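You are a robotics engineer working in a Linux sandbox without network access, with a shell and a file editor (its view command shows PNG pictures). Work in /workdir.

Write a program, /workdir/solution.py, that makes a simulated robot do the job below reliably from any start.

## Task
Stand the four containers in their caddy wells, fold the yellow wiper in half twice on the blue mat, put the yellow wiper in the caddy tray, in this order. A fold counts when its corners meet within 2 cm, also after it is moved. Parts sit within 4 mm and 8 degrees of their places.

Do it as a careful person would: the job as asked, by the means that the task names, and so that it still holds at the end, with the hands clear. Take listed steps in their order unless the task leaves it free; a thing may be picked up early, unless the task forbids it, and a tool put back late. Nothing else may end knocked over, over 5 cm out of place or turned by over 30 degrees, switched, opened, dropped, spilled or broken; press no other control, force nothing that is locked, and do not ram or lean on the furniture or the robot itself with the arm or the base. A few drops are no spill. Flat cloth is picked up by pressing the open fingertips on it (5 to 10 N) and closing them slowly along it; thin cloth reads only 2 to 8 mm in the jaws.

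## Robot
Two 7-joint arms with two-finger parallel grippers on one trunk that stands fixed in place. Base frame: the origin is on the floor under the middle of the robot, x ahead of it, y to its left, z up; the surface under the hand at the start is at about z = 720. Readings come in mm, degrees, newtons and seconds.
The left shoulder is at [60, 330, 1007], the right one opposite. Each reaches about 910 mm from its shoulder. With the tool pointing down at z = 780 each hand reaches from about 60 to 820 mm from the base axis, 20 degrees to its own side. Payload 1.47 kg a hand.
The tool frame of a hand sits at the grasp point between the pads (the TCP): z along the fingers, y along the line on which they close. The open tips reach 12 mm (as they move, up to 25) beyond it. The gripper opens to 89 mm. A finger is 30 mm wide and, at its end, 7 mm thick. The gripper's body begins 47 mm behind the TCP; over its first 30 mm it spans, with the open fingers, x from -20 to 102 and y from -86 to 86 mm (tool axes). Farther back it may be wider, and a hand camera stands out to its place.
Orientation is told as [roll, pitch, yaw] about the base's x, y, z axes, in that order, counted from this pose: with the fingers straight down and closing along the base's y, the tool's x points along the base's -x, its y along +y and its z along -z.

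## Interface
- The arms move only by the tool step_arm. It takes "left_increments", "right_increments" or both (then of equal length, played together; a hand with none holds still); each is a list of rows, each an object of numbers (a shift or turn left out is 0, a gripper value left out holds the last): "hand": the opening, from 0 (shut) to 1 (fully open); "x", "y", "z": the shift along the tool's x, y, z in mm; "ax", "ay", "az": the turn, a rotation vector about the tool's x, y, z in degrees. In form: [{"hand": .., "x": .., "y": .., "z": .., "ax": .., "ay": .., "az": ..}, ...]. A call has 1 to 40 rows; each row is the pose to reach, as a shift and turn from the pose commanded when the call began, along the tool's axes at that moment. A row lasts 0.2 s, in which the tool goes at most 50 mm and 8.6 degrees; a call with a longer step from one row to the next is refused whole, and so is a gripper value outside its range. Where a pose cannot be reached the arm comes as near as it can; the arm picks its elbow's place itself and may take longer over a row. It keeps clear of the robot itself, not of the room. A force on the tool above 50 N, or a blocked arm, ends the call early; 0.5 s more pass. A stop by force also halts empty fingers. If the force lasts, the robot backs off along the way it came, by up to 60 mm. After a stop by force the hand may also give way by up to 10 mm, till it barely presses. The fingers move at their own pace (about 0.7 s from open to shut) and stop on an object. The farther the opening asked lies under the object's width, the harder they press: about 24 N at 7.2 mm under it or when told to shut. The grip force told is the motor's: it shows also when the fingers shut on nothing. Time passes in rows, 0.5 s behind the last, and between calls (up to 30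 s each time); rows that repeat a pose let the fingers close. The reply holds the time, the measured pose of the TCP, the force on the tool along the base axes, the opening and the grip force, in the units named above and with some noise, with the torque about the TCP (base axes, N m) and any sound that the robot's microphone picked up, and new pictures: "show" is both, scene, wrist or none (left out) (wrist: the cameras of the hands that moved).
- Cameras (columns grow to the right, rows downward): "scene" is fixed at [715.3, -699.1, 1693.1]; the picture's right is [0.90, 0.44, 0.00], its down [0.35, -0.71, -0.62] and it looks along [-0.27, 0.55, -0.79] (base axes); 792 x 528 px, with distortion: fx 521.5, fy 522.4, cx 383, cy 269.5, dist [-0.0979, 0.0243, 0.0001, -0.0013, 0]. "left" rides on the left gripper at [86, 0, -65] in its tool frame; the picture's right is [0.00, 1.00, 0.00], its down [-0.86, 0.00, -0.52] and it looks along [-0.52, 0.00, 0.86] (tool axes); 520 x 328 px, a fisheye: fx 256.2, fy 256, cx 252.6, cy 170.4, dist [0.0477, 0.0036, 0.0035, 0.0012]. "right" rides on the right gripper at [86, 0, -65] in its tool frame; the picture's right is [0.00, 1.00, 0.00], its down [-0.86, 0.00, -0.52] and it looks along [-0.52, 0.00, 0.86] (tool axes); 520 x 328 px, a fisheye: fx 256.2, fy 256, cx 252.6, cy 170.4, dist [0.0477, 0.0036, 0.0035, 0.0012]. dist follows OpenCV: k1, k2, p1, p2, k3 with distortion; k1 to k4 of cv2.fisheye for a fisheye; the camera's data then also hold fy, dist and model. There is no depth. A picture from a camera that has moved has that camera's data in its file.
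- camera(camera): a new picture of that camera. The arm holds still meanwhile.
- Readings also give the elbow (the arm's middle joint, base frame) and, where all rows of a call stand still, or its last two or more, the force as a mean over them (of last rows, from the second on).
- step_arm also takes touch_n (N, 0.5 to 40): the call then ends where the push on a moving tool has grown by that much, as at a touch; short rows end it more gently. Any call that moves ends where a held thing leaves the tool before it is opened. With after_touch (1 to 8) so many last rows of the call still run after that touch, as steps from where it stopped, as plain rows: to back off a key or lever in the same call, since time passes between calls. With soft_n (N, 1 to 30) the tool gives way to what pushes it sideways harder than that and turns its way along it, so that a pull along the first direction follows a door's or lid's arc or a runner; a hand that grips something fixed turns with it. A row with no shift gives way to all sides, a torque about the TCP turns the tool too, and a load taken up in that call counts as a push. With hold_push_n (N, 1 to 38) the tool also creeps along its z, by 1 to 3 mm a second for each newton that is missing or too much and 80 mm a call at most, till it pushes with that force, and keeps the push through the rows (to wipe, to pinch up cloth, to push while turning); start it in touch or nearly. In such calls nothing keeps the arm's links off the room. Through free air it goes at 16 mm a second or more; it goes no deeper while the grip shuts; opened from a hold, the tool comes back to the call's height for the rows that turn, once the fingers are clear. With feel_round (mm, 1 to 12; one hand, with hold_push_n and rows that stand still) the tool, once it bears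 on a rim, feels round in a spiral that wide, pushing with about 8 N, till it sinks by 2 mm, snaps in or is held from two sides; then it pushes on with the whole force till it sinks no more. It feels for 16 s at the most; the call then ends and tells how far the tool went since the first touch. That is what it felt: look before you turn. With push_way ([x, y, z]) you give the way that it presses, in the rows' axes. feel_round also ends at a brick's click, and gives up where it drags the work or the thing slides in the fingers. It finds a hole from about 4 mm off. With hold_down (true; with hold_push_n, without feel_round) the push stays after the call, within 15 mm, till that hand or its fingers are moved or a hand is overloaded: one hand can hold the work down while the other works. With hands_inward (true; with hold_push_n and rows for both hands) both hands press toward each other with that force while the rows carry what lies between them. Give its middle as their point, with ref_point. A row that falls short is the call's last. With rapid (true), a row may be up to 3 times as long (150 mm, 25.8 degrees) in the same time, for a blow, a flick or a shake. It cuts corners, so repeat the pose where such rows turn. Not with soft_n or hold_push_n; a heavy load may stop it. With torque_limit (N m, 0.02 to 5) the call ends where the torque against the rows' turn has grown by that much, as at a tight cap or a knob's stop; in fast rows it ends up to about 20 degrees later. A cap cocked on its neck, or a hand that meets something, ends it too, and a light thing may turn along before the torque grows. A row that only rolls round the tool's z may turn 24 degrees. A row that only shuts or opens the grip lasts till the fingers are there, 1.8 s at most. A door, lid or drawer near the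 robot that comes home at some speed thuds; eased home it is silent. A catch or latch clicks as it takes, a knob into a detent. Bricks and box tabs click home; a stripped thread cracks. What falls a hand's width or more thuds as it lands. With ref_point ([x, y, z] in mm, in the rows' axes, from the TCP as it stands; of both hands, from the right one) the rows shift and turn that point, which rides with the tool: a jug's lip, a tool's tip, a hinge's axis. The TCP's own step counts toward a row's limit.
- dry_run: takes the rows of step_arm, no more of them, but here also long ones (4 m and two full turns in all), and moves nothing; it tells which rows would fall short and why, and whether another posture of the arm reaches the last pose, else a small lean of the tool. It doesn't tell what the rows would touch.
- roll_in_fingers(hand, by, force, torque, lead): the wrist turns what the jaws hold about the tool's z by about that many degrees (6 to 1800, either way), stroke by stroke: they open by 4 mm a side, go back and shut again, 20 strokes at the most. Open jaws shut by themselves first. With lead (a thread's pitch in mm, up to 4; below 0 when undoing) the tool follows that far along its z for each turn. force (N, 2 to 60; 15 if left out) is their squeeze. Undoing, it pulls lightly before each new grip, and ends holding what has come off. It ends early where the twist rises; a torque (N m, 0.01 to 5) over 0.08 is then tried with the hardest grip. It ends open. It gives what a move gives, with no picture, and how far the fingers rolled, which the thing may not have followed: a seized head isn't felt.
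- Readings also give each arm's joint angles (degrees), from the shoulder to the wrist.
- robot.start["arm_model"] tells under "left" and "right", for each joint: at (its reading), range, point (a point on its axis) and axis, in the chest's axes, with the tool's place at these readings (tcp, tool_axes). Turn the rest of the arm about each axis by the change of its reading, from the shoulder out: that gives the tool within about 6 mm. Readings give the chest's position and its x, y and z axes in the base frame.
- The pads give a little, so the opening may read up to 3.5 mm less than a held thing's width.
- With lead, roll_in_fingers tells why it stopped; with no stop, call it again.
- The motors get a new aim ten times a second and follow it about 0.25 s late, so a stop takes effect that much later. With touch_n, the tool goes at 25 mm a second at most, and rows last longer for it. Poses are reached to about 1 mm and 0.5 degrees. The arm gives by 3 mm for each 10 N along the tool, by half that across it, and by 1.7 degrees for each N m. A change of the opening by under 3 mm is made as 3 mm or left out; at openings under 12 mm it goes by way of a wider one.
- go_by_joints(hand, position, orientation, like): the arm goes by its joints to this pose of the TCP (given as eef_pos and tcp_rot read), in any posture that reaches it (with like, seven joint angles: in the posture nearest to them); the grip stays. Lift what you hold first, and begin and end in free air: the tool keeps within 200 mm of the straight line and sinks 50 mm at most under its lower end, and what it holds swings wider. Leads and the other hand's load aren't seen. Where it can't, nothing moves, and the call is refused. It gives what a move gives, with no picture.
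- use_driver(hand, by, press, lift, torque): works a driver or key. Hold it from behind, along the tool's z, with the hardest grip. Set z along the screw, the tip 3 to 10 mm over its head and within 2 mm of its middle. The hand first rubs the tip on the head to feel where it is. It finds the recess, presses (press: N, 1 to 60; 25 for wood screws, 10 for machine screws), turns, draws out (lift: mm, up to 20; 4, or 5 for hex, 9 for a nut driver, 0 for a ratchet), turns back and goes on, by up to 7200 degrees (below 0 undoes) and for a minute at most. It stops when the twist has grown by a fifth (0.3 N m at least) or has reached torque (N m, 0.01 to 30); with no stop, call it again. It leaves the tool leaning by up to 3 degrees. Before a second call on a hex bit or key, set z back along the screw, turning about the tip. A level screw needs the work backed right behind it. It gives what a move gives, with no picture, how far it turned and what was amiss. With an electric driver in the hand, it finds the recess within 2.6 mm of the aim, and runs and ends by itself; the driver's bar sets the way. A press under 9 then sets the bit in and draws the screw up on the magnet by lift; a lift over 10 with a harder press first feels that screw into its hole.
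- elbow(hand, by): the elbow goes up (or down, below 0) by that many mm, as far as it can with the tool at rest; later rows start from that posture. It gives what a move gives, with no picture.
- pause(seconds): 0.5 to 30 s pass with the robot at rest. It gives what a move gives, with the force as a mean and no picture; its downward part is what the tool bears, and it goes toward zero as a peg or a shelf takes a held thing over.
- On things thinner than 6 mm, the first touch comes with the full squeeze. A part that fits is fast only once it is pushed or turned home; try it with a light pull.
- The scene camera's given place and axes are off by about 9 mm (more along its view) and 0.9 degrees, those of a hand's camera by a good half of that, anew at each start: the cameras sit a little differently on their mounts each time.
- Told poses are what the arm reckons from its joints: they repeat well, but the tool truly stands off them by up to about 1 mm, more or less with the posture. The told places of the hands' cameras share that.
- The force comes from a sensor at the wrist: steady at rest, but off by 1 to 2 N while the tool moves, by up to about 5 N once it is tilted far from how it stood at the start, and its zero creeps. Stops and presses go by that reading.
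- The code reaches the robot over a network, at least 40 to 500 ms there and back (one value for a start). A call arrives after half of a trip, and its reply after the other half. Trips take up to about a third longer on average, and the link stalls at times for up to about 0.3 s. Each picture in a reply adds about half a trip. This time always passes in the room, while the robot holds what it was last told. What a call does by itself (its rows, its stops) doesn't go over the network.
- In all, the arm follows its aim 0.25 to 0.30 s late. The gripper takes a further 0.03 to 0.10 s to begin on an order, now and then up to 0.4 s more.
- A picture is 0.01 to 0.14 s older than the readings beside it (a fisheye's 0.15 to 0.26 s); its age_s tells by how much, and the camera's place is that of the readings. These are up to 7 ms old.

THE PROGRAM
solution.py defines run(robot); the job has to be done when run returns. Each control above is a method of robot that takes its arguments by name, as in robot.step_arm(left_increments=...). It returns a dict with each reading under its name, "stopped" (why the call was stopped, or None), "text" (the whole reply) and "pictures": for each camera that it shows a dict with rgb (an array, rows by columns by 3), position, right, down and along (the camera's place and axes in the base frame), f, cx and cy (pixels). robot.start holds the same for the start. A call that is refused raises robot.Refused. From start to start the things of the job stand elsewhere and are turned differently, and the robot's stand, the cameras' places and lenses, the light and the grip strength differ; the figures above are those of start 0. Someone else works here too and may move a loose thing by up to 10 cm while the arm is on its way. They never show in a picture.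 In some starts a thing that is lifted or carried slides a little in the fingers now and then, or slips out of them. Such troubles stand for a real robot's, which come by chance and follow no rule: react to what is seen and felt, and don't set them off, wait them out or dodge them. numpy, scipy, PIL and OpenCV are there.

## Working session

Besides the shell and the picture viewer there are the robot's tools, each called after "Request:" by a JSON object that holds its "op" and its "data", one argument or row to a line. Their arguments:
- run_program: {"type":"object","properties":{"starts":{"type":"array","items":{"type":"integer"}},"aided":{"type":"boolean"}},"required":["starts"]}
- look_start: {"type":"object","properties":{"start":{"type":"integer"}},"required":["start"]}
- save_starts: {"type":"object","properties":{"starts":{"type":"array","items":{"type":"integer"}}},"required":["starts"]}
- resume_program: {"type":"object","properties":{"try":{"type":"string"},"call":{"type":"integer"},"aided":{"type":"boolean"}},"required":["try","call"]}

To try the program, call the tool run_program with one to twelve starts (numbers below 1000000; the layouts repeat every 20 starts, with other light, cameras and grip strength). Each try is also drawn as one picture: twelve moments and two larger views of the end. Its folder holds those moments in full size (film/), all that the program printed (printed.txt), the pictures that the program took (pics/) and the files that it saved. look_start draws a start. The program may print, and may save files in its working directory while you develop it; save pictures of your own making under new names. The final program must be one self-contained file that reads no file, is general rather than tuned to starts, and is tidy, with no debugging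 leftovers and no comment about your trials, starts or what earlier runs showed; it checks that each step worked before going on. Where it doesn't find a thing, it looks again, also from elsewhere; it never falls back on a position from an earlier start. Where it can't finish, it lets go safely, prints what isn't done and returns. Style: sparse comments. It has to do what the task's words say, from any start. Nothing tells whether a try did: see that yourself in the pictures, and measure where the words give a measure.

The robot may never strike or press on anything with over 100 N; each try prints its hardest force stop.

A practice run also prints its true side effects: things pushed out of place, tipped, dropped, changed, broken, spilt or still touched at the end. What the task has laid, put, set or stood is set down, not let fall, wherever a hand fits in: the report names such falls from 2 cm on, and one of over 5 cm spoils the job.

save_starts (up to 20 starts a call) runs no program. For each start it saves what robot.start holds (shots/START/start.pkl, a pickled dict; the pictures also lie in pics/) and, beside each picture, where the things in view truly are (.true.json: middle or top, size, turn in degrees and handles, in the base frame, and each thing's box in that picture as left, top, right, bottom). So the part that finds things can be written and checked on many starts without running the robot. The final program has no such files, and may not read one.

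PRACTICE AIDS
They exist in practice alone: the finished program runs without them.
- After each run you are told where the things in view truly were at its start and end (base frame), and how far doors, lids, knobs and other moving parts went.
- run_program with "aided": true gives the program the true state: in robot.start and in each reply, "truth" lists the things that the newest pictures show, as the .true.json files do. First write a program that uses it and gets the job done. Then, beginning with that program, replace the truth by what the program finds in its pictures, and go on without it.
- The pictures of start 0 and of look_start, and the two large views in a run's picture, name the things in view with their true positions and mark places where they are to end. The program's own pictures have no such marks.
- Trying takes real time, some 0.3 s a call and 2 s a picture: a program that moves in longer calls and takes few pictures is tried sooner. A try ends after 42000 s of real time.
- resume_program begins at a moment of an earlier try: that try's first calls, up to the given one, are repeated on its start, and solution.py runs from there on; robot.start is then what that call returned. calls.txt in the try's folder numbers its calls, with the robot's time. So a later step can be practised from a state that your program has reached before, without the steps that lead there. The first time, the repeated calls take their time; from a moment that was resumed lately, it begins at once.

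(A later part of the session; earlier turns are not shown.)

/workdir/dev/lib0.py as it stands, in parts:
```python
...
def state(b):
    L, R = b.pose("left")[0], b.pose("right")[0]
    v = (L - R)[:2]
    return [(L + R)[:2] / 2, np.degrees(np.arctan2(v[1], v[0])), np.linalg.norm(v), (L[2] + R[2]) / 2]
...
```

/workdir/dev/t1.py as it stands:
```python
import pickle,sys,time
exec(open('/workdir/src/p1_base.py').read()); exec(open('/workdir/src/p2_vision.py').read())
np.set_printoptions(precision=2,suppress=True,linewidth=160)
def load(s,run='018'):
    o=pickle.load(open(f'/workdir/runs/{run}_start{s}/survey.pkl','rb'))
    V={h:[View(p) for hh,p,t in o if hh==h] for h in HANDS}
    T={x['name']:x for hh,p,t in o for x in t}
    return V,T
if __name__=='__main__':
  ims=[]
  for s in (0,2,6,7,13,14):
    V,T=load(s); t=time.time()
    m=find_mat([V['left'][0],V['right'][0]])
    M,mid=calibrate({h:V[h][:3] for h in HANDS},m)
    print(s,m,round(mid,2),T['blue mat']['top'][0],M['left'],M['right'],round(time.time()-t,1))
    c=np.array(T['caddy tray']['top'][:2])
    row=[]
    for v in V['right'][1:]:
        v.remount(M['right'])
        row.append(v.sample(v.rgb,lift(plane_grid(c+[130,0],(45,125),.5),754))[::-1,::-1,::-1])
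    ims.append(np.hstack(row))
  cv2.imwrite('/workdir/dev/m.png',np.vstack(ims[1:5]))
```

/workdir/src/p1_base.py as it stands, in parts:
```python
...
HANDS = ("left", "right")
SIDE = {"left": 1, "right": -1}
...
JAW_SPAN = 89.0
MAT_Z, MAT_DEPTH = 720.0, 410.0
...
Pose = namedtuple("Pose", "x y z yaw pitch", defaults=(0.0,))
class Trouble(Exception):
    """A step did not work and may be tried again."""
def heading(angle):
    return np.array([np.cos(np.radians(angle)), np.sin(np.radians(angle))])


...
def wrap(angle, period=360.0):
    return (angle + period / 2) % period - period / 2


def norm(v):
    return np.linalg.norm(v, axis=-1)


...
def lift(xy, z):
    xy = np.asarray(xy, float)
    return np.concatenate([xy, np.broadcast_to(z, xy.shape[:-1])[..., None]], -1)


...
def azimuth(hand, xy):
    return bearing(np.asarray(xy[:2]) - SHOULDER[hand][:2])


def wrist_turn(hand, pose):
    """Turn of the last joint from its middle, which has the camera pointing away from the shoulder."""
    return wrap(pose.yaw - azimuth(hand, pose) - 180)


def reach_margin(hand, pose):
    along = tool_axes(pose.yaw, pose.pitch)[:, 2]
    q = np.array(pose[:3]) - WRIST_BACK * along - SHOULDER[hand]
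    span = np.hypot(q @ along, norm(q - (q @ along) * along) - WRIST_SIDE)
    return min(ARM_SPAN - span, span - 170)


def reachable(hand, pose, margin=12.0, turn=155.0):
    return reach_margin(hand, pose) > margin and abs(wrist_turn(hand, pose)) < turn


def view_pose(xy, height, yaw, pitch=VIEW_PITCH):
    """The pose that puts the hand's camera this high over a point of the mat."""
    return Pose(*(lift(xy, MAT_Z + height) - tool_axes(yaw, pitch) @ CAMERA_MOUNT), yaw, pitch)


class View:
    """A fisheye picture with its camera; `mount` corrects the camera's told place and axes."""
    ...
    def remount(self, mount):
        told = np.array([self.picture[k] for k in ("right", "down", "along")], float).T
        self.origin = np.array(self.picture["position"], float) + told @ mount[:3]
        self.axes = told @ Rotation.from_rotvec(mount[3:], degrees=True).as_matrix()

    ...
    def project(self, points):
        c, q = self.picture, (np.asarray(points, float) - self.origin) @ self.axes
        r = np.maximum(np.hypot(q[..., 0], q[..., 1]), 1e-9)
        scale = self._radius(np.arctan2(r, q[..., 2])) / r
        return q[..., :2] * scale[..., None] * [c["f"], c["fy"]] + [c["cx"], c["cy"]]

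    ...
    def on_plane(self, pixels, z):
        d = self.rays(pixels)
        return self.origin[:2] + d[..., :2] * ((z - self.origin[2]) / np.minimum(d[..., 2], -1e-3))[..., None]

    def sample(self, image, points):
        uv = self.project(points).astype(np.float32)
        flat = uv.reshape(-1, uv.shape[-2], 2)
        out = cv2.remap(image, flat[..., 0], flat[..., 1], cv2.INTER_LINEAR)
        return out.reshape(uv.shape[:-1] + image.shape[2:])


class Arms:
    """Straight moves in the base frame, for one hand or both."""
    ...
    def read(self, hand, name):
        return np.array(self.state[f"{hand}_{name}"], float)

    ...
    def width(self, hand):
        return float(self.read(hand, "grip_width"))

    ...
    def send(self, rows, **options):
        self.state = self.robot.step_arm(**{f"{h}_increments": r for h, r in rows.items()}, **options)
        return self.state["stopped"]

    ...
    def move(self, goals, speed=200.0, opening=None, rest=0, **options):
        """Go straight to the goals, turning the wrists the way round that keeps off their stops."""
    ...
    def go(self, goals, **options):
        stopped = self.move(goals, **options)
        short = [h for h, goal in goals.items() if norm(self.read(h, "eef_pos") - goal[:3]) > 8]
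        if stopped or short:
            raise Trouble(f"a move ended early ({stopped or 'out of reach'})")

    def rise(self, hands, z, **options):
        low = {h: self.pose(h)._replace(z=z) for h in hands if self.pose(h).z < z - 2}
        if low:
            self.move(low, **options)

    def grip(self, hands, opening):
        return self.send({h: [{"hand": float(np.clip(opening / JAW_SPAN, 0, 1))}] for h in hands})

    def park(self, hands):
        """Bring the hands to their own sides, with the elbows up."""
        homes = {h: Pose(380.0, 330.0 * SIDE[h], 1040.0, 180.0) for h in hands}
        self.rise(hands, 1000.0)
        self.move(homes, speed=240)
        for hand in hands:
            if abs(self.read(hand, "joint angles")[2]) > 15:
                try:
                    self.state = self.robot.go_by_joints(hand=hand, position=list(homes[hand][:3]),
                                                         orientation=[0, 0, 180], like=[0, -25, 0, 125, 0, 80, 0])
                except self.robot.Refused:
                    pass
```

View /workdir/dev/m.png

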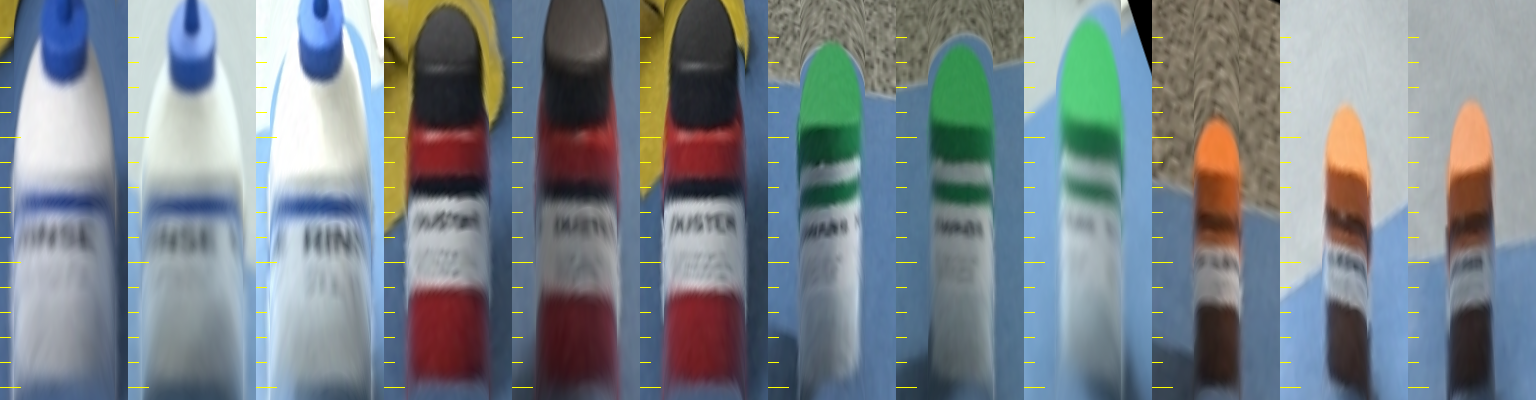

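```bash
cd /workdir; cat > src/p2_vision.py <<'E'


# ---------------------------------------------------------------- seeing

MAT_COLOUR = np.array([85.0, 125.0, 170.0], np.float32)
UP = np.array([0.0, 0.0, 1.0])

# bands: (height, radius, colour) on the side; lid: the same for the flat top; rims: circles where the colour changes.
Container = namedtuple("Container", "name radius height grasp bands lid rims well rim_radius")
VIAL = Container("lens fluid vial", 11.5, 88, 77, [(16, 11.5, "warm"), (42, 11.5, "white"), (79, 11, "orange")],
                 (88, 11, "orange"), [(33, 11.5), (55, 11.5)], (139.5, 20.0), 13.7)
SWABS = Container("swab canister", 16.5, 106, 82, [(25, 15.7, "white"), (48, 15.7, "white"), (98, 16.5, "green")],
                  (106, 16.3, "green"), [(91, 16.3)], (139.5, -95.8), 18.0)
DUSTER = Container("duster can", 20.5, 125, 92, [(20, 20.5, "red"), (52, 20.5, "white"), (93, 20.5, "red")],
                   (125, 17.5, "grey"), [(39, 20.5), (76, 20.5)], (139.5, -35.9), 22.9)
RINSE = Container("rinse bottle", 25.5, 140, 96, [(30, 25.5, "white"), (84, 25.5, "white"), (111, 11.5, "blue")],
                  (118, 11, "blue"), [(73, 25.5)], (139.5, 81.7), 28.1)
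CONTAINERS = (VIAL, SWABS, DUSTER, RINSE)
WELL_TOP, TRAY_TOP, CADDY_FLOOR = 754.0, 741.3, 724.0
TRAY_HALF = np.array([101.4, 115.7])


def plane_grid(centre, half, step):
    """Points of a top view whose rows run along x and whose columns run along y."""
    hx, hy = np.broadcast_to(half, 2)
    xs, ys = np.arange(-hx, hx + 1e-6, step), np.arange(-hy, hy + 1e-6, step)
    return np.stack(np.meshgrid(xs, ys, indexing="ij"), -1) + centre


def turned(points, angle):
    return np.asarray(points) @ np.array([heading(angle), heading(angle + 90)])


def peak_offsets(profiles, offsets):
    """Place and height of each profile's peak, between the samples."""
    best = np.clip(profiles.argmax(1), 1, len(offsets) - 2)
    a, b, c = (profiles[np.arange(len(best)), best + k] for k in (-1, 0, 1))
    shift = np.clip((a - c) / np.minimum(2 * (a - 2 * b + c), -1e-9), -1, 1)
    return offsets[best] + shift * (offsets[1] - offsets[0]), b


def blueness(view):
    r, b = view.rgb[..., 0], view.rgb[..., 2]
    return cv2.GaussianBlur((b - r) / (b + r + 20), (0, 0), 1.0)


def mat_colour(view):
    blue = blueness(view) > 0.17
    return np.median(view.rgb[blue], axis=0) if blue.sum() > 2000 else MAT_COLOUR


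def colour_maps(view):
    """Which pixels have which colour, judged against the mat's own."""
    gain = MAT_COLOUR / mat_colour(view)
    gain = gain.mean() * (gain / gain.mean()) ** 0.7
    hsv = cv2.cvtColor(cv2.GaussianBlur(view.rgb * gain / 255, (0, 0), 0.7).astype(np.float32), cv2.COLOR_RGB2HSV)
    hue, sat, value = wrap(hsv[..., 0] - 150) + 150, hsv[..., 1], hsv[..., 2]
    maps = {"red": (hue < 11) & (sat > 0.45),
            "orange": (hue > 9) & (hue < 37) & (sat > 0.3) & (value > 0.3),
            "warm": (hue < 37) & (sat > 0.15) | (value < 0.25),
            "green": (hue > 95) & (hue < 175) & (sat > 0.27) & (value > 0.15),
            "blue": (hue > 205) & (hue < 245) & (sat > 0.63),
            "white": (sat < 0.33) & (value > 0.36),
            "grey": (sat < 0.3) & (value < 0.8),
            "yellow": (hue > 39) & (hue < 75) & (sat > 0.42) & (value > 0.15)}
    return {name: cv2.GaussianBlur(m.astype(np.float32), (0, 0), 1.0) for name, m in maps.items()}


def mat_edge_pixels(view, middle, turn, search):
    """Pixels on the mat's near and far edge, each with the sign of its side."""
    colour = mat_colour(view)
    chroma = cv2.GaussianBlur((view.rgb[..., 2] - view.rgb[..., 0]) / (colour[2] - colour[0]), (0, 0), 0.8)
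    offsets = np.arange(-search, search + 0.1, 0.5)
    pixels, sides = [np.zeros((0, 2))], [np.zeros(0)]
    for side in (-1, 1):
        out = side * heading(turn)
        line = [middle, 0] + out * MAT_DEPTH / 2 + np.arange(-800, 800, 8)[:, None] * heading(turn + 90)
        line = line[view.sees(lift(line, MAT_Z), 14) & (norm(line - view.origin[:2]) < 1.7 * (view.origin[2] - MAT_Z))]
        if not len(line):
            continue
        across = lift(line[:, None] + offsets[:, None] * out, MAT_Z)
        where, _ = peak_offsets(-ndimage.gaussian_filter1d(view.sample(chroma, across), 3, order=1), offsets)
        edge = line + where[:, None] * out
        inner, outer = (view.sample(chroma, lift(edge + d * out, MAT_Z)) for d in (-7, 7))
        good = (inner > 0.55) & (np.abs(outer) < 0.4 * inner) & (np.abs(where) < search - 1)
        pixels.append(view.project(lift(edge[good], MAT_Z)))
        sides.append(np.full(good.sum(), side))
    return np.concatenate(pixels), np.concatenate(sides)


def find_mat(views):
    """The x of the mat's middle, roughly."""
    grid = plane_grid([550, 0], (450, 600), 3.0)
    steps = 0
    for view in views:
        blue = view.sample(np.where(blueness(view) > 0.15, 2, 1).astype(np.float32), lift(grid, MAT_Z))
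        steps = steps + ((blue[4:] - blue[:-4]) * (blue[4:] * blue[:-4] > 0.9)).sum(1)
    span = int(round(MAT_DEPTH / 3))
    score = ndimage.gaussian_filter1d(steps[:-span] - steps[span:], 2)
    return grid[score.argmax() + 2, 0, 0] + MAT_DEPTH / 2


def caddy_rims(caddy):
    """Points on the rims of the wells and the tray, with their normals; caddy is the tray's x, y and turn."""
    ring, along = heading(np.arange(0, 360, 12)).T, np.linspace(-0.85, 0.85, 20)
    points = [lift(c.well + ring * c.rim_radius, WELL_TOP) for c in CONTAINERS]
    normals = [ring] * len(CONTAINERS)
    for out in heading(np.arange(0, 360, 90)).T:
        points.append(lift((out + along[:, None] * out[::-1]) * TRAY_HALF, TRAY_TOP))
        normals.append(np.tile(out, (len(along), 1)))
    points = np.concatenate(points)
    return lift(turned(points[:, :2], caddy[2]) + caddy[:2], points[:, 2]), turned(np.concatenate(normals), caddy[2])


def rim_pixels(view, caddy, search):
    """Which of the rim points show as a bright line nearby, and at which pixels."""
    points, normals = caddy_rims(caddy)
    offsets = np.arange(-search - 3, search + 3.1, 0.25)
    across = points[:, None] + offsets[:, None] * lift(normals, 0)[:, None]
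    profiles = view.sample(np.log(view.rgb[..., 0] + 5), across)
    ridge = -ndimage.gaussian_filter1d(profiles, 5, order=2)
    where, strength = peak_offsets(ridge[:, 10:-10], offsets[10:-10])
    found = points + where[:, None] * lift(normals, 0)
    good = ((strength > 0.001) & (np.abs(where) < search) & view.sees(points, 8)
            & (np.abs(view.sample(blueness(view), found)) < 0.16) & (profiles.min(1) > 3.3))
    return good, view.project(found)


def rim_errors(view, caddy, good, pixels):
    points, normals = caddy_rims(caddy)
    return ((view.on_plane(pixels, points[:, 2]) - points[:, :2]) * normals).sum(1)[good]


def fit_caddy(views, caddy, searches=(4, 2.5)):
    """The caddy's pose near a guess, and the share of its rims that lie where that pose has them."""
    for search in searches:
        seen = [(v, *rim_pixels(v, caddy, search)) for v in views]
        start = np.array(caddy, float)

        def errors(p):
            return np.concatenate([(p - start) / 10] + [rim_errors(v, p, good, uv) for v, good, uv in seen])

        caddy = least_squares(errors, start, loss="soft_l1", f_scale=0.5).x
    return caddy, np.sum(np.abs(errors(caddy)[3:]) < 1.2) / len(views) / len(seen[0][1])


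def find_caddy(view, centre, half):
    """Search for the pattern of the rims around a point; gives the best pose and its share of rims."""
    grid, size = plane_grid(centre, np.add(half, 190), 2.0), 95
    grey = np.log(view.rgb[..., 0] + 5)
    ridges = []
    for z in (WELL_TOP, TRAY_TOP):
        top = view.sample(grey, lift(grid, z))
        ridge = np.clip(top - cv2.medianBlur(top, 5), 0, 0.1)
        ridges.append(cv2.GaussianBlur(ridge * (view.sample(blueness(view), lift(grid, z)) < 0.16), (0, 0), 1.0))
    guesses = []
    for turn in np.arange(-30, 31, 2.5):
        points, _ = caddy_rims(np.array([0, 0, turn]))
        score = 0
        for ridge, z in zip(ridges, (WELL_TOP, TRAY_TOP)):
            pattern = np.zeros((2 * size + 1,) * 2, np.float32)
            cells = np.clip(np.round(points[points[:, 2] == z, :2] / 2).astype(int) + size, 0, 2 * size)
            pattern[cells[:, 0], cells[:, 1]] = 1
            score = score + cv2.matchTemplate(ridge, pattern, cv2.TM_CCORR)
        i, j = np.unravel_index(score.argmax(), score.shape)
        guesses.append((score.max(), *grid[i + size, j + size], turn))
    return max((fit_caddy([view], np.array(g[1:])) for g in sorted(guesses)[-3:]), key=lambda fit: fit[1])


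def calibrate(views, middle, caddy):
    """Fit both camera mounts so that the mat's edges and the caddy's rims agree in all views."""
    guess = np.r_[np.zeros(12), middle, 0.0, caddy]
    spread = np.tile([4.0, 4.0, 5.0, 0.5, 0.5, 0.5], 2)
    mount = {"left": slice(0, 6), "right": slice(6, 12)}
    for search, rim_search in ((22, 0), (9, 0), (5, 4), (5, 2.5)):
        edges = [(v, h, *mat_edge_pixels(v, guess[12], guess[13], search)) for h in HANDS for v in views[h]]
        if rim_search == 4:
            guess[14:] = find_caddy(views["right"][0], guess[14:16], 20)[0]
        rims = [(v, *rim_pixels(v, guess[14:], rim_search)) for v in views["right"] if rim_search]

        def errors(p):
            parts = [p[:12] / spread, (p[14:] - caddy) / 50]
            for view, hand, pixels, sides in edges:
                view.remount(p[mount[hand]])
                points = view.on_plane(pixels, MAT_Z)
                weight = 250 / norm(lift(points, MAT_Z) - view.origin)
                parts.append(((points - [p[12], 0]) @ heading(p[13]) - sides * MAT_DEPTH / 2) * weight)
            return np.concatenate(parts + [rim_errors(v, p[14:], good, uv) for v, good, uv in rims])

        guess = least_squares(errors, guess, loss="soft_l1", f_scale=0.7).x
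        left_over = errors(guess)[15:]
    if len(left_over) < 300 or np.median(np.abs(left_over)) > 1.0:
        raise Trouble("the mat's edges and the caddy's rims are not clear")
    return {h: guess[mount[h]] for h in HANDS}, guess[12], guess[14:]


def facing(view, feet, axis):
    """For containers on these feet: unit vectors across the axis, toward the camera and sideways, and the distance."""
    toward = view.origin - feet
    toward = toward - (toward @ axis)[:, None] * axis
    distance = np.maximum(norm(toward), 1e-3)
    toward = toward / distance[:, None]
    return toward[:, None], np.cross(axis, toward)[:, None], distance[:, None]


def colour_score(view, maps, container, feet, axis=UP):
    """How well the colours at each place are those of the container, from 0 to 1."""
    toward, sideways, distance = facing(view, feet, axis)
    around = np.radians([-45.0, 0.0, 45.0])[:, None]
    total = weight = 0
    for height, radius, colour in container.bands:
        points = feet[:, None] + height * axis + radius * (np.cos(around) * toward + np.sin(around) * sideways)
        open_to_view = np.clip((distance[:, 0] - radius) / (0.25 * norm(view.origin - points[:, 1])), 0.05, 1)
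        share = open_to_view * (1 if colour in ("white", "warm") else 2)
        total, weight = total + share * view.sample(maps[colour], points).mean(1), weight + share
    if axis[2] > 0.5:
        height, radius, colour = container.lid
        around = np.radians([0.0, 90.0, 180.0, 270.0])[:, None]
        points = feet[:, None] + height * axis + 0.7 * radius * (np.cos(around) * toward + np.sin(around) * sideways)
        share = 0.5 if colour == "grey" else 2
        total, weight = total + share * view.sample(maps[colour], points).mean(1), weight + share
    return total / weight


def outline_score(view, container, feet, axis=UP):
    """How sharply the picture changes across the outline that the container would have at each place."""
    toward, sideways, distance = facing(view, feet, axis)
    gap = 1.2 * norm(view.origin - feet.mean(0) - 60 * axis) / view.picture["f"]
    points, steps = [], []
    radius = container.bands[0][1]
    cosine = np.clip(radius / distance, 0, 1)[..., None]
    for side, height in itertools.product((-1, 1), np.linspace(8, 0.62 * container.height, 12)):
        out = cosine * toward + side * np.sqrt(1 - cosine ** 2) * sideways
        points.append(feet[:, None] + height * axis + radius * out)
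        steps.append(out * gap)
    around = np.radians(np.arange(0, 360, 15))[:, None]
    out = np.cos(around) * toward + np.sin(around) * sideways
    points.append(feet[:, None] + container.lid[0] * axis + container.lid[1] * out)
    steps.append(out * gap)
    points, steps = np.concatenate(points, 1), np.concatenate(steps, 1)
    image = cv2.GaussianBlur(np.log(view.rgb + 15), (0, 0), 0.8)
    change = norm(view.sample(image, points + steps) - view.sample(image, points - steps))
    return np.sqrt(change * view.sees(points, 4)).mean(1)


def best_point(grid, score):
    i, j = np.unravel_index(score.argmax(), score.shape)
    return np.array([peak_offsets(score[None, :, j], grid[:, j, 0])[0][0],
                     peak_offsets(score[None, i, :], grid[i, :, 1])[0][0]])


def find_upright(views, container, centre, half, z=MAT_Z):
    """Where the container stands, and how well its colours fit in the best view."""
    maps = [colour_maps(v) for v in views]
    grid = plane_grid(centre, half, 4.0)
    feet = lift(grid, z).reshape(-1, 3)
    score = sum(colour_score(v, m, container, feet) ** 3 for v, m in zip(views, maps))
    spot = best_point(grid, ndimage.gaussian_filter(score.reshape(grid.shape[:2]), 0.8))
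    for half, step in ((8, 1.0), (1.5, 0.5)):
        grid = plane_grid(spot, half, step)
        feet = lift(grid, z).reshape(-1, 3)
        fits = [colour_score(v, m, container, feet) for v, m in zip(views, maps)]
        score = sum(outline_score(v, container, feet) * (fit.max() > 0.5) + 0.15 * fit for v, fit in zip(views, fits))
        spot = best_point(grid, score.reshape(grid.shape[:2]))
    return spot, max(colour_score(v, m, container, lift([spot], z))[0] for v, m in zip(views, maps))


def find_lying(views, container, centre, half, z=MAT_Z):
    """The foot and axis of a container that lies on its side, and how well its colours fit."""
    maps = [colour_maps(v) for v in views]

    def search(grid, angles, outline):
        best = (-1.0,)
        for angle in angles:
            axis = lift(heading(angle), 0)
            feet = lift(grid, z + container.radius).reshape(-1, 3) - axis * container.height / 2
            fits = [colour_score(v, m, container, feet, axis) for v, m in zip(views, maps)]
            score = sum(fit ** 3 + (2 * outline_score(v, container, feet, axis) if outline else 0)
                        for v, fit in zip(views, fits))
            k = score.argmax()
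            best = max(best, (score[k], *grid.reshape(-1, 2)[k], angle, max(fit[k] for fit in fits)))
        return np.array(best[1:3]), best[3], best[4]

    middle, angle, _ = search(plane_grid(centre, half, 8.0), np.arange(0, 360, 12), False)
    middle, angle, _ = search(plane_grid(middle, 12, 2.0), angle + np.arange(-15, 16, 3), True)
    return search(plane_grid(middle, 3, 1.0), angle + np.arange(-2, 2.1), True)
E
python3 - <<'E'
s=open('/workdir/src/p1_base.py').read()
s=s.replace('''    def sample(self, image, points):
        uv = self.project(points).astype(np.float32)
        flat = uv.reshape(-1, uv.shape[-2], 2)
        out = cv2.remap(image, flat[..., 0], flat[..., 1], cv2.INTER_LINEAR)
        return out.reshape(uv.shape[:-1] + image.shape[2:])
''','''    def sees(self, points, border):
        uv = self.project(points)
        return np.all((uv > border) & (uv < np.array(self.rgb.shape[1::-1]) - border), -1)

    def sample(self, image, points):
        """The image's values at these points of the room, zero outside the picture."""
        uv = self.project(points)
        count = uv.size // 2
        padded = np.zeros((-(-count // 512) * 512, 2), np.float32)
        padded[:count] = uv.reshape(-1, 2)
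        out = cv2.remap(image, padded.reshape(-1, 512, 2), None, cv2.INTER_LINEAR)
        return out.reshape((-1,) + image.shape[2:])[:count].reshape(uv.shape[:-1] + image.shape[2:])
''')
open('/workdir/src/p1_base.py','w').write(s)
E
cat > dev/t4.py <<'E'
exec(open('/workdir/dev/t1.py').read().split("if __name__")[0])
for s in (0,2,6,7,13,14):
    V,T=load(s); t=time.time()
    m=find_mat([V['left'][0],V['right'][0]])
    cad,q=find_caddy(V['right'][0],[m-40,-320],(110,200))
    M,mid,cad=calibrate({'left':V['left'][:3],'right':V['right']},m,cad)
    c=np.r_[T['caddy tray']['top'][:2],0]
    print(s,'q %.2f'%q,'mid %.1f'%(mid-T['blue mat']['top'][0]),'caddy',cad-c,[fit_caddy([v],cad)[0][:2]-cad[:2] for v in V['right']],'%.1fs'%(time.time()-t))
    for v in V['left']: v.remount(M['left'])
    for k in CONTAINERS:
        t=time.time(); tr=np.array(T[k.name]['centre'][:2])
        p,q=find_upright(V['left'][:3],k,[mid,250],(215,420))
        print('   ',k.name[:4],p-tr,'%.2f'%q,'%.1fs'%(time.time()-t),'single:',*['%s %.2f'%(a-tr,b) for a,b in [find_upright([v],k,tr+[9,-7],120) for v in V['left']]])
E
python3 dev/t4.py
```

```text
0 q 0.96 mid 0.3 caddy [ 0.74 -0.13  0.02] [array([0.16, 0.04]), array([-0.04, -0.07]), array([-0.14, -0.01]), array([0.02, 0.04])] 0.9s
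    lens [ 0.81 -0.95] 0.90 0.1s single: [ 0.73 -1.9 ] 0.85 [-1.04 -0.38] 0.24 [ 1.07 -0.68] 0.91 [ 0.25 -1.02] 0.94
    swab [-0.08 -0.99] 0.98 0.1s single: [ 0.58 -1.9 ] 0.92 [-1.1 -0.5] 0.97 [ 0.67 -0.88] 0.95 [ 2.85 -3.03] 0.33
    dust [-0.32 -1.14] 0.53 0.1s single: [ 0.24 -2.01] 0.43 [-0.91 -0.67] 0.49 [2.12 0.74] 0.52 [ 2.35 -8.21] 0.38
    rins [-2.66 -1.85] 0.64 0.1s single: [-6.88 -7.91] 0.37 [-2.6  -1.01] 0.67 [  63. -131.] 0.33 [ -44.38 -136.5 ] 0.15
2 q 0.84 mid -0.9 caddy [ 0.64 -0.83  0.06] [array([0.28, 0.33]), array([-0.15, -0.25]), array([-0.17,  0.05]), array([ 0.05, -0.35])] 0.9s
    lens [-1.67 -0.07] 0.92 0.1s single: [-1.4 -0.6] 0.84 [-1.91 -1.  ] 0.95 [-1.18  1.42] 0.94 [-115. -131.] 0.00
    swab [-1.26 -1.42] 0.93 0.1s single: [ 0.72 -1.91] 0.71 [-1.58 -1.37] 0.93 [-1.31  1.06] 0.87 [-0.73 -1.22] 0.98
    dust [0.51 1.43] 0.96 0.1s single: [0.76 1.66] 0.96 [-115. -131.] 0.00 [-0.55 -2.98] 0.90 [0.78 1.69] 0.95
    rins [-0.65 -0.5 ] 0.91 0.1s single: [-0.58 -2.26] 0.98 [-1.34  1.09] 0.55 [-0.32  0.54] 0.89 [-0.14  1.53] 0.70
6 q 0.86 mid 0.0 caddy [ 0.23  0.45 -0.12] [array([0.22, 0.13]), array([-0.16,  0.02]), array([ 0.04, -0.04]), array([-0.13, -0.32])] 0.9s
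    lens [2.19 1.48] 0.86 0.1s single: [3.12 2.43] 0.87 [-62.48  -6.16] 0.28 [ 0.38 -0.34] 0.90 [ 0.13 -0.69] 0.91
    swab [ 0.14 -0.14] 0.95 0.1s single: [-0.58  1.53] 0.63 [-3.39  3.84] 0.61 [ 1.01 -0.36] 0.89 [ 0.4  -0.67] 0.75
    dust [2.6  1.24] 0.85 0.1s single: [1.53 2.51] 0.77 [3.59 7.23] 0.34 [2.56 0.77] 0.86 [ 3.6  -0.07] 0.70
    rins [ 0.08 -0.38] 0.99 0.1s single: [-0.06 -1.04] 0.99 [ 78.44 120.16] 0.15 [0.04 1.26] 0.96 [ 0.08 -0.91] 0.99
7 q 0.88 mid -0.3 caddy [ 0.39  1.19 -0.03] [array([0.06, 0.18]), array([-0.07, -0.04]), array([-0.04, -0.1 ]), array([ 0.07, -0.25])] 0.8s
    lens [-0.01  1.12] 0.89 0.1s single: [0.52 0.53] 0.90 [109.16  77.01] 0.17 [-0.64  1.55] 0.68 [-0.14  0.95] 0.69
    swab [ 5.17 -4.13] 0.63 0.1s single: [ 7.05 -4.86] 0.52 [ 0.66 -0.02] 0.93 [-117.33  -54.58] 0.33 [1.21 0.18] 0.99
    dust [1.05 1.43] 0.93 0.1s single: [-1.7  -2.29] 0.92 [-101.31  108.02] 0.20 [1.15 1.56] 0.82 [1.24 1.15] 0.95
    rins [-1.94  1.81] 0.79 0.1s single: [-6.11  4.34] 0.49 [-2.61  2.57] 0.71 [-2.32  0.34] 0.65 [-8.01  2.1 ] 0.21
13 q 0.64 mid -0.3 caddy [-0.6   0.18 -0.24] [array([-0.08,  0.17]), array([0.11, 0.1 ]), array([ 0.16, -0.29]), array([-0.19, -0.23])] 0.8s
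    lens [0.68 0.66] 0.92 0.1s single: [1.12 1.4 ] 0.92 [ 0.07 -1.72] 0.28 [0.39 0.14] 0.87 [0.97 0.72] 0.91
    swab [ 0.58 -0.22] 0.95 0.1s single: [ 0.74 -0.53] 0.94 [ 0.5  -0.05] 0.93 [-118.64 -105.75] 0.32 [ 0.49 -1.48] 0.99
    dust [0.21 2.3 ] 0.93 0.1s single: [0.65 2.82] 0.92 [-44.75  76.02] 0.12 [-0.1   1.74] 0.93 [0.48 1.97] 0.96
    rins [-1.    1.59] 0.99 0.1s single: [-0.43  1.36] 0.99 [-1.63  1.56] 0.99 [-1.12  1.75] 1.00 [-1.18  1.18] 1.00
14 q 0.90 mid -0.6 caddy [-0.37 -0.02 -0.08] [array([0.03, 0.22]), array([-0.1 , -0.16]), array([-0.01, -0.06]), array([ 0.1 , -0.13])] 0.8s
    lens [ 0.89 -1.88] 0.96 0.1s single: [ 1.13 -1.83] 0.96 [  0.58 -11.03] 0.52 [-115. -131.] 0.00 [ 0.79 -0.9 ] 0.97
    swab [ 0.69 -0.61] 0.97 0.1s single: [ 1.14 -0.72] 0.97 [ 0.28 -0.67] 0.95 [ 0.62 -0.44] 0.98 [ 0.57 -0.36] 0.99
    dust [ 0.05 -0.95] 0.89 0.1s single: [ 0.11 -0.92] 0.89 [2.11 2.2 ] 0.84 [ 103. -131.] 0.27 [0.78 0.38] 0.85
    rins [ 1.57 -3.53] 0.79 0.1s single: [ 1.79 -2.69] 0.80 [ 1.39 -4.31] 0.82 [-116.57 -121.02] 0.22 [ 1.38 -2.61] 0.81
```

```bash
cd /workdir; python3 - <<'E'
s=open('/workdir/src/p1_base.py').read()
a=s.index("    def park(self, hands):")
s=s[:a]+'''    def feel_down(self, hand, z, force=4.0, speed=12.0):
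        """Lower the hand to z or to a touch; tells whether it touched."""
        return bool(self.move({hand: self.pose(hand)._replace(z=z)}, speed=speed, touch_n=force))

    def park(self, hands):
        """Bring the hands to their own sides, with the elbows up."""
        homes = {h: Pose(380.0, 330.0 + 220.0 if h == "left" else -480.0, 1020.0, 180.0) for h in hands}
        away = [h for h in hands if norm(self.read(h, "eef_pos") - homes[h][:3]) > 10]
        self.rise(away, 930.0)
        if away:
            self.move({h: homes[h] for h in away}, speed=240)
        for hand in away:
            if abs(self.read(hand, "joint angles")[2]) > 35:
                like = [-SIDE[hand] * azimuth(hand, homes[hand]), -20, 0, 125, 0, 75, 0]
                try:
                    self.state = self.robot.go_by_joints(hand=hand, position=list(homes[hand][:3]),
                                                         orientation=[0, 0, 180], like=[float(a) for a in like])
                except self.robot.Refused:
                    pass
'''
s=s.replace("330.0 + 220.0 if","550.0 if")
open('/workdir/src/p1_base.py','w').write(s)
E
cat > src/p3_bench.py <<'E'


# ---------------------------------------------------------------- the bench

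TRAVEL_Z = 900.0


def hand_boxes(opening):
    """The hand as boxes: tool x from and to, y from and to (mirrored), and the underside over the TCP."""
    gap = opening / 2
    return np.array([[-15, 15, gap, gap + 12, -25], [-17, 17, gap, gap + 34, 12], [-20, 20, 0, 86, 47],
                     [20, 102, 0, 35, 47], [-55, 0, 0, 40, 58]], float)


class Bench:
    """What is known of the work place, and the looks that tell it."""

    def __init__(self, robot):
        self.robot = robot
        self.arms = Arms(robot)
        self.mounts = {h: np.zeros(6) for h in HANDS}
        self.middle = None
        self.caddy = None
        self.standing = {}
        self.lying = {}
        self.seated = set()
        self.heap = np.zeros((0, 2))

    def look(self, hand):
        reply = self.robot.camera(camera=hand)
        keep(hand, reply, self.mounts[hand])  #D
        return View(reply["pictures"][hand], self.mounts[hand])

    def look_from(self, poses):
        self.arms.rise(poses, TRAVEL_Z)
        self.arms.move(poses, rest=2, opening=JAW_SPAN, speed=240)
        return {hand: self.look(hand) for hand in poses}

    def well(self, container):
        return self.caddy[:2] + turned(container.well, self.caddy[2])

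    def survey(self, shift):
        """Calibrate the hand cameras and find the mat, the caddy and the things on the mat."""
        self.arms.park(HANDS)
        first = self.look_from({h: view_pose([520 + shift, 320 * SIDE[h]], 380, 180) for h in HANDS})
        middle = find_mat(first.values())
        caddy, share = find_caddy(first["right"], [middle - 40, -320], (120, 220))
        if share < 0.4:
            raise Trouble("the caddy was not found")
        views = {h: [first[h]] for h in HANDS}
        for yaw in (90, 270):
            side = heading(yaw)
            seen = self.look_from({"left": view_pose([middle - 20, 300] - 40 * side, 340, yaw),
                                   "right": view_pose(caddy[:2] + [70, 0] - 25 * side, 260, yaw, 15)})
            for hand in HANDS:
                views[hand].append(seen[hand])
        self.mounts, self.middle, self.caddy = calibrate(views, middle, caddy)
        note("survey", self.mounts, self.middle, self.caddy)  #D
        self.note_containers(views["left"] + views["right"][:1], CONTAINERS, [self.middle, 250], (215, 450))
        self.note_heap([views["left"][0], views["right"][0]])

    def note_containers(self, views, containers, centre, half, least=0.7):
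        found = []
        for container in containers:
            spot, fit = find_upright(views, container, centre, half)
            note("  see", container.name, spot, round(fit, 2), off(container, spot))  #D
            if fit > least:
                self.standing[container] = spot
                self.lying.pop(container, None)
                found.append(container)
        return found

    def note_heap(self, views):
        grid = plane_grid([self.middle, 0], (230, 450), 12.0)
        covered = sum(v.sample(colour_maps(v)["yellow"], lift(grid, MAT_Z + 15)) for v in views) > 0.6
        self.heap = grid[ndimage.binary_opening(covered, np.ones((2, 2)))]

    def obstacles(self, but=None):
        """Upright cylinders (x, y, radius, top) that cover what is on the mat."""
        found = [(*p, 12, MAT_Z + 53) for p in self.heap]
        places = {**self.standing, **{c: self.well(c) for c in self.seated}}
        for container, spot in places.items():
            foot = CADDY_FLOOR if container in self.seated else MAT_Z
            if container is but:
                continue
            if container is RINSE:
                found += [(*spot, container.radius, foot + 103), (*spot, 12, foot + 120), (*spot, 5, foot + 140)]
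            else:
                found.append((*spot, container.radius, foot + container.height))
        for container, (spot, angle) in self.lying.items():
            if container is not but:
                found += [(*(spot + s * container.height * heading(angle)), container.radius, MAT_Z + 2 * container.radius)
                          for s in (-0.4, -0.2, 0, 0.2, 0.4)]
        rims = caddy_rims(self.caddy)[0]
        inside = self.caddy[:2] + turned(plane_grid([0, 0], 80, 40.0).reshape(-1, 2), self.caddy[2])
        return np.array(found + [(x, y, 4, z) for x, y, z in rims[::2]] + [(*p, 30, CADDY_FLOOR) for p in inside])

    def clearance(self, poses, opening, obstacles, load=None):
        """The gap that an upright hand, with the container it holds, keeps at each pose."""
        poses = np.array(poses, float)
        ahead, beside = -heading(poses[:, 3]).T, heading(poses[:, 3] + 90).T
        offset = obstacles[None, :, :2] - poses[:, None, :2]
        x, y = (offset * ahead[:, None]).sum(-1), np.abs((offset * beside[:, None]).sum(-1))
        least = np.full(len(poses), 200.0)
        for x0, x1, y0, y1, under in hand_boxes(opening):
            flat = np.hypot(x - np.clip(x, x0, x1), y - np.clip(y, y0, y1)) - obstacles[:, 2]
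            above = poses[:, 2:3] + under - obstacles[:, 3]
            least = np.minimum(least, np.maximum(flat, 3 * above).min(1))
            farthest = poses[:, 0] + np.maximum(x0 * ahead[:, 0], x1 * ahead[:, 0]) + y1 * np.abs(beside[:, 0])
            least = np.minimum(least, self.far_limit(poses[:, 2] + under) - farthest)
        if load:
            above = poses[:, 2:3] - load.grasp - obstacles[:, 3]
            least = np.minimum(least, np.maximum(np.hypot(x, y) - load.radius - obstacles[:, 2], 3 * above).min(1))
        return least

    def far_limit(self, z):
        """What stands behind the mat leans away from it."""
        return self.middle + MAT_DEPTH / 2 + 8 + 0.33 * (z - MAT_Z)


class Containers:
    """Stands the containers in their wells; what only the left hand reaches is first set down for the right."""

    def __init__(self, bench):
        self.bench, self.arms = bench, bench.arms

    @staticmethod
    def opening(container):
        return min(2 * container.radius + 24, JAW_SPAN)

    def best_grasp(self, hand, container, spot, prefer):
        """The pose and clearance of the best grasp at a spot, or None where the hand does not reach."""
        poses = [Pose(*spot, MAT_Z + container.grasp, yaw) for yaw in np.arange(0, 360, 10.0)]
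        poses = [p for p in poses if reachable(hand, p, turn=140) and reachable(hand, p._replace(z=TRAVEL_Z))]
        if not poses:
            return None
        gaps = self.bench.clearance(poses, self.opening(container), self.bench.obstacles(container))
        best = np.argmax(np.minimum(gaps, 22) - 0.02 * np.abs(wrap(np.array([p.yaw for p in poses]) - prefer)))
        return poses[best], gaps[best]

    def choose_hand(self, container):
        """The right hand where it has a good grasp, else the hand with the better one."""
        spot = self.bench.standing[container]
        grasps = {h: self.best_grasp(h, container, spot, 270 if h == "right" else 180) for h in HANDS}
        options = [(min(g[1], 10) + (h == "right"), h) for h, g in grasps.items() if g]
        if not options:
            raise Trouble(f"the {container.name} is out of reach")
        return max(options)

    def search(self, container):
        """Look for a container from more and more places."""
        bench = self.bench
        last = bench.standing.pop(container, None)
        bench.lying.pop(container, None)
        places = [(bench.middle + 20, y, yaw) for y, yaw in ((300, 180), (60, 180), (-300, 180), (500, 180), (300, 250),
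                                                            (200, 110), (-150, 270), (-300, 110))]
        if last is not None:
            places.sort(key=lambda p: abs(p[1] - last[1]))
        views = []
        for x, y, yaw in places:
            hand = "left" if y > 0 else "right"
            pose = view_pose([x, y], 340, yaw)
            if not reachable(hand, pose):
                continue
            self.arms.park([h for h in HANDS if h != hand])
            views.append(bench.look_from({hand: pose})[hand])
            if self.is_seated(views[-1], container):
                bench.seated.add(container)
                return
            if bench.note_containers(views[-1:], [container], [bench.middle, y], (260, 400)):
                return
        raise Trouble(f"the {container.name} was not found")

    def is_seated(self, view, container):
        well = self.bench.well(container)
        spot, fit = find_upright([view], container._replace(bands=container.bands[1:]), well, 12, CADDY_FLOOR)
        note("  seated?", container.name, spot - well, round(fit, 2))  #D
        return fit > 0.6 and norm(spot - well) < 5

    def aim(self, hand, container):
        """Bring the open hand over the container, looking again on the way; gives the grasp."""
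        bench, arms = self.bench, self.arms
        arms.park([h for h in HANDS if h != hand])
        arms.rise([hand], TRAVEL_Z)
        for _ in range(4):
            known = bench.standing[container]
            plan = self.best_grasp(hand, container, known, 270 if hand == "right" else 180)
            if not plan:
                break
            grasp = plan[0]
            arms.rise([hand], TRAVEL_Z)
            arms.go({hand: grasp._replace(z=TRAVEL_Z)}, opening=JAW_SPAN, rest=2, speed=240)
            view = bench.look(hand)
            for other, spot in list(bench.standing.items()):
                if other is not container and norm(spot - known) < 220:
                    bench.note_containers([view], [other], spot, 110, least=0.85)
            if not bench.note_containers([view], [container], known, 120, least=0.6):
                break
            if norm(bench.standing[container] - known) > 12:
                continue
            grasp = grasp._replace(x=bench.standing[container][0], y=bench.standing[container][1])
            gap = bench.clearance([grasp], self.opening(container), bench.obstacles(container))[0]
            if gap < min(4, plan[1] - 3):
                continue
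            arms.go({hand: grasp._replace(z=MAT_Z + container.height + 30)}, opening=self.opening(container), rest=2)
            near = bench.look(hand)
            spot, fit = find_upright([near], container, grasp[:2], 16)
            note("  near", container.name, spot, round(fit, 2), off(container, spot), "yaw", grasp.yaw, "gap", gap)  #D
            if fit > 0.6 and norm(spot - grasp[:2]) < 8:
                bench.standing[container] = spot
                return grasp._replace(x=spot[0], y=spot[1])
        raise Trouble(f"the {container.name} is not where it was seen")

    def holds(self, hand, container):
        return abs(self.arms.width(hand) - 2 * container.radius + 2) < 4.5

    def pick(self, hand, container):
        grasp = self.aim(hand, container)
        self.arms.go({hand: grasp._replace(z=self.arms.pose(hand).z)})
        if self.arms.move({hand: grasp}, speed=25, touch_n=5):
            raise Trouble(f"the hand met something over the {container.name}")
        self.arms.grip([hand], 2 * container.radius - 9)
        note("  grip", hand, self.arms.width(hand), self.arms.read(hand, "gripper_force"), self.arms.read(hand, "force"))  #D
        if not self.holds(hand, container):
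            raise Trouble(f"the {container.name} is not in the fingers")

    def route(self, hand, container, goal, heights):
        """The lowest and shortest clear way to a pose over the goal, as poses to pass."""
        start, obstacles = self.arms.pose(hand), self.bench.obstacles(container)
        yaws = np.array([start.yaw, azimuth(hand, goal) + 180 + wrist_turn(hand, goal)])
        ends = np.array([start[:2], goal[:2]])
        vias = plane_grid([self.bench.middle, ends[:, 1].mean()], (180, 300), 30.0).reshape(-1, 2)
        vias = np.vstack([ends.mean(0), vias[np.argsort(norm(vias - ends[0]) + norm(vias - ends[1]))[:120]]])
        share = np.linspace(0, 1, 16)[:, None]
        for foot in heights:
            z = foot + container.grasp
            tight = self.bench.clearance([(*p, z, yaw) for p, yaw in zip(ends, yaws)], 2 * container.radius,
                                         obstacles, container).min()
            for via, turn in itertools.product(vias, (0.5, 1, 0)):
                corners = np.array([(*ends[0], z, yaws[0]), (*via, z, yaws[0] + turn * (yaws[1] - yaws[0])),
                                    (*ends[1], z, yaws[1])])
                poses = np.vstack([a + (b - a) * share for a, b in zip(corners, corners[1:])])
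                if (reachable(hand, Pose(*corners[1])) and self.bench.clearance(
                        poses, 2 * container.radius, obstacles, container).min() > np.clip(tight - 2, 3, 14)):
                    return [Pose(*c) for c in corners]
        raise Trouble(f"there is no clear way for the {container.name}")

    def carry(self, hand, container, goal, heights):
        way = self.route(hand, container, goal, heights)
        note("  route", np.round(way).tolist())  #D
        for pose, speed in zip(way, (80, 160, 160)):
            self.arms.go({hand: pose}, speed=speed)
            self.bench.standing[container] = np.array(pose[:2])
            if not self.holds(hand, container):
                raise Trouble(f"the {container.name} slipped out")

    def free_spot(self, hand, container):
        """A clear place on the mat, near the hand, where the right hand can take the container."""
        bench, here = self.bench, np.array(self.arms.pose(hand)[:2])
        obstacles = bench.obstacles(container)
        spots = plane_grid([bench.middle, 0], (165, 330), 15.0).reshape(-1, 2)
        room = (norm(spots[:, None] - obstacles[:, :2]) - obstacles[:, 2]).min(1) - container.radius
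        cost = norm(spots - here) + 0.5 * spots[:, 1] + 8 * np.maximum(70 - room, 0)
        for k in np.argsort(cost):
            taken = self.best_grasp("right", container, spots[k], 270) if room[k] > 20 else None
            if taken and taken[1] > 15 and reach_margin("right", taken[0]._replace(z=TRAVEL_Z)) > 30:
                put = self.best_grasp(hand, container, spots[k], self.arms.pose(hand).yaw)
                if put and put[1] > 15:
                    return put[0]
        raise Trouble("there is no free place on the mat")

    def let_go(self, hand, container):
        self.arms.grip([hand], self.opening(container) - 8)
        self.arms.rise([hand], TRAVEL_Z, speed=150)

    def set_down(self, hand, container):
        goal = self.free_spot(hand, container)
        self.carry(hand, container, goal, MAT_Z + np.array([18, 62, 160]))
        if self.arms.pose(hand).z > goal.z + 30:
            self.arms.move({hand: goal._replace(z=goal.z + 25)}, speed=100)
        touched = self.arms.feel_down(hand, goal.z - 8, 3)
        note("  set", touched, self.arms.pose(hand).z - goal.z, self.arms.read(hand, "force"))  #D
        self.let_go(hand, container)

    def seat_pose(self, container):
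        bench = self.bench
        poses = [Pose(*bench.well(container), CADDY_FLOOR + container.grasp, bench.caddy[2] + yaw) for yaw in (270, 90)]
        gaps = bench.clearance(poses, self.opening(container) - 8, bench.obstacles(container))
        return poses[int(gaps[0] < min(gaps[1], 8))]

    def check_caddy(self, view):
        caddy, share = fit_caddy([view], self.bench.caddy)
        note("  caddy", caddy - self.bench.caddy, share)  #D
        if share < 0.3:
            caddy, share = find_caddy(view, self.bench.caddy[:2], 110)
        moved = share >= 0.3 and norm(caddy[:2] - self.bench.caddy[:2]) + 2.5 * abs(caddy[2] - self.bench.caddy[2]) > 2
        if moved:
            self.bench.caddy = caddy
        return moved

    def insert(self, container):
        """Lower the held container into its well; tells whether it went down to the floor."""
        arms = self.arms
        for _ in range(3):
            seat = self.seat_pose(container)
            self.carry("right", container, seat, WELL_TOP + np.array([28, 130]))
            arms.go({"right": seat._replace(z=seat.z + 55)}, speed=100, rest=2)
            if not self.check_caddy(self.bench.look("right")):
                break
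        arms.feel_down("right", seat.z + 36, 3, 25)
        arms.move({"right": seat._replace(z=arms.pose("right").z)})
        touched = arms.move({"right": seat._replace(z=seat.z - 5)}, speed=14, touch_n=4)
        note("  down", touched, np.array(arms.pose("right")) - seat, arms.read("right", "force"))  #D
        for radius in (4, 8):
            if arms.pose("right").z > seat.z + 14 and self.holds("right", container):
                arms.send({"right": [{"z": 0.0}] * 2}, hold_push_n=8, feel_round=radius)
                note("  feel", np.array(arms.pose("right")) - seat, arms.state["text"][-300:])  #D
        if not self.holds("right", container):
            raise Trouble(f"the {container.name} slipped out")
        return arms.pose("right").z < seat.z + 14

    def stand(self, container):
        bench = self.bench
        if self.choose_hand(container)[1] == "left":
            self.pick("left", container)
            self.set_down("left", container)
        self.pick("right", container)
        if not self.insert(container):
            self.set_down("right", container)
            raise Trouble(f"the {container.name} did not go into its well")
        self.let_go("right", container)
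        bench.standing.pop(container)
        bench.seated.add(container)

    def confirm(self):
        """Look at the wells, from a second side too where a container does not show."""
        bench = self.bench
        doubtful = set(bench.seated)
        for across, yaw in ((30, 180), (-40, 240), (60, 120)):
            if doubtful:
                spot = bench.caddy[:2] + turned([across, 0], bench.caddy[2])
                view = bench.look_from({"right": view_pose(spot, 300, yaw, 10)})["right"]
                self.check_caddy(view)
                doubtful = {c for c in doubtful if not self.is_seated(view, c)}
        bench.seated -= doubtful

    def run(self):
        bench = self.bench
        tries = dict.fromkeys(CONTAINERS, 0)
        while True:
            left = [c for c in CONTAINERS if c not in bench.seated and tries[c] < 6]
            if not left:
                self.confirm()
                if all(c in bench.seated or tries[c] >= 6 for c in CONTAINERS):
                    return
                continue
            container = left[0]
            try:
                for container in left:
                    if container not in bench.standing:
                        self.search(container)
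                left = [c for c in left if c in bench.standing]
                if left:
                    container = max(left, key=lambda c: min(self.choose_hand(c)[0], 6))
                    note("STAND", container.name, self.arms.state["t"])  #D
                    self.stand(container)
                    tries[container] += 1
            except Trouble as trouble:
                note("TROUBLE", trouble, self.arms.state["t"], self.arms.state["text"][-400:])  #D
                tries[container] += 1
                self.arms.grip(HANDS, JAW_SPAN - 10)
                self.arms.rise(HANDS, TRAVEL_Z, speed=100)
                bench.standing.pop(container, None)
E
cat > dev/dbg.py <<'E'


import pickle, time
np.set_printoptions(precision=1, suppress=True, linewidth=200)
_log = open("log.txt", "w")
_D = dict(n=0, truth={}, t0=time.time())
def note(*a):
    print(*[("%.2f" % x if isinstance(x, (float, np.floating)) else x) for x in a], file=_log, flush=True)
def keep(hand, reply, mount):
    _D["n"] += 1
    for t in reply.get("truth") or []:
        _D["truth"][t["name"]] = t
    pickle.dump((reply["pictures"][hand], mount, reply.get("truth")), open("v%03d_%s.pkl" % (_D["n"], hand), "wb"))
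def off(c, spot):
    t = _D["truth"].get(c.name)
    return "v%d" % _D["n"], (np.round(spot - t["centre"][:2], 1).tolist() if t else None)
E
cat > dev/m1.py <<'E'
def run(robot):
    bench = Bench(robot)
    bench.survey(0)
    Containers(bench).run()
    bench.arms.park(HANDS)
    print("seated", len(bench.seated))
E
cat > mk.sh <<'E'
#!/bin/sh
cd /workdir; cat src/p*.py dev/dbg.py "$@" > solution.py; python3 -m py_compile solution.py
E
chmod +x mk.sh; ./mk.sh dev/m1.py
```

```text
(no output)
```

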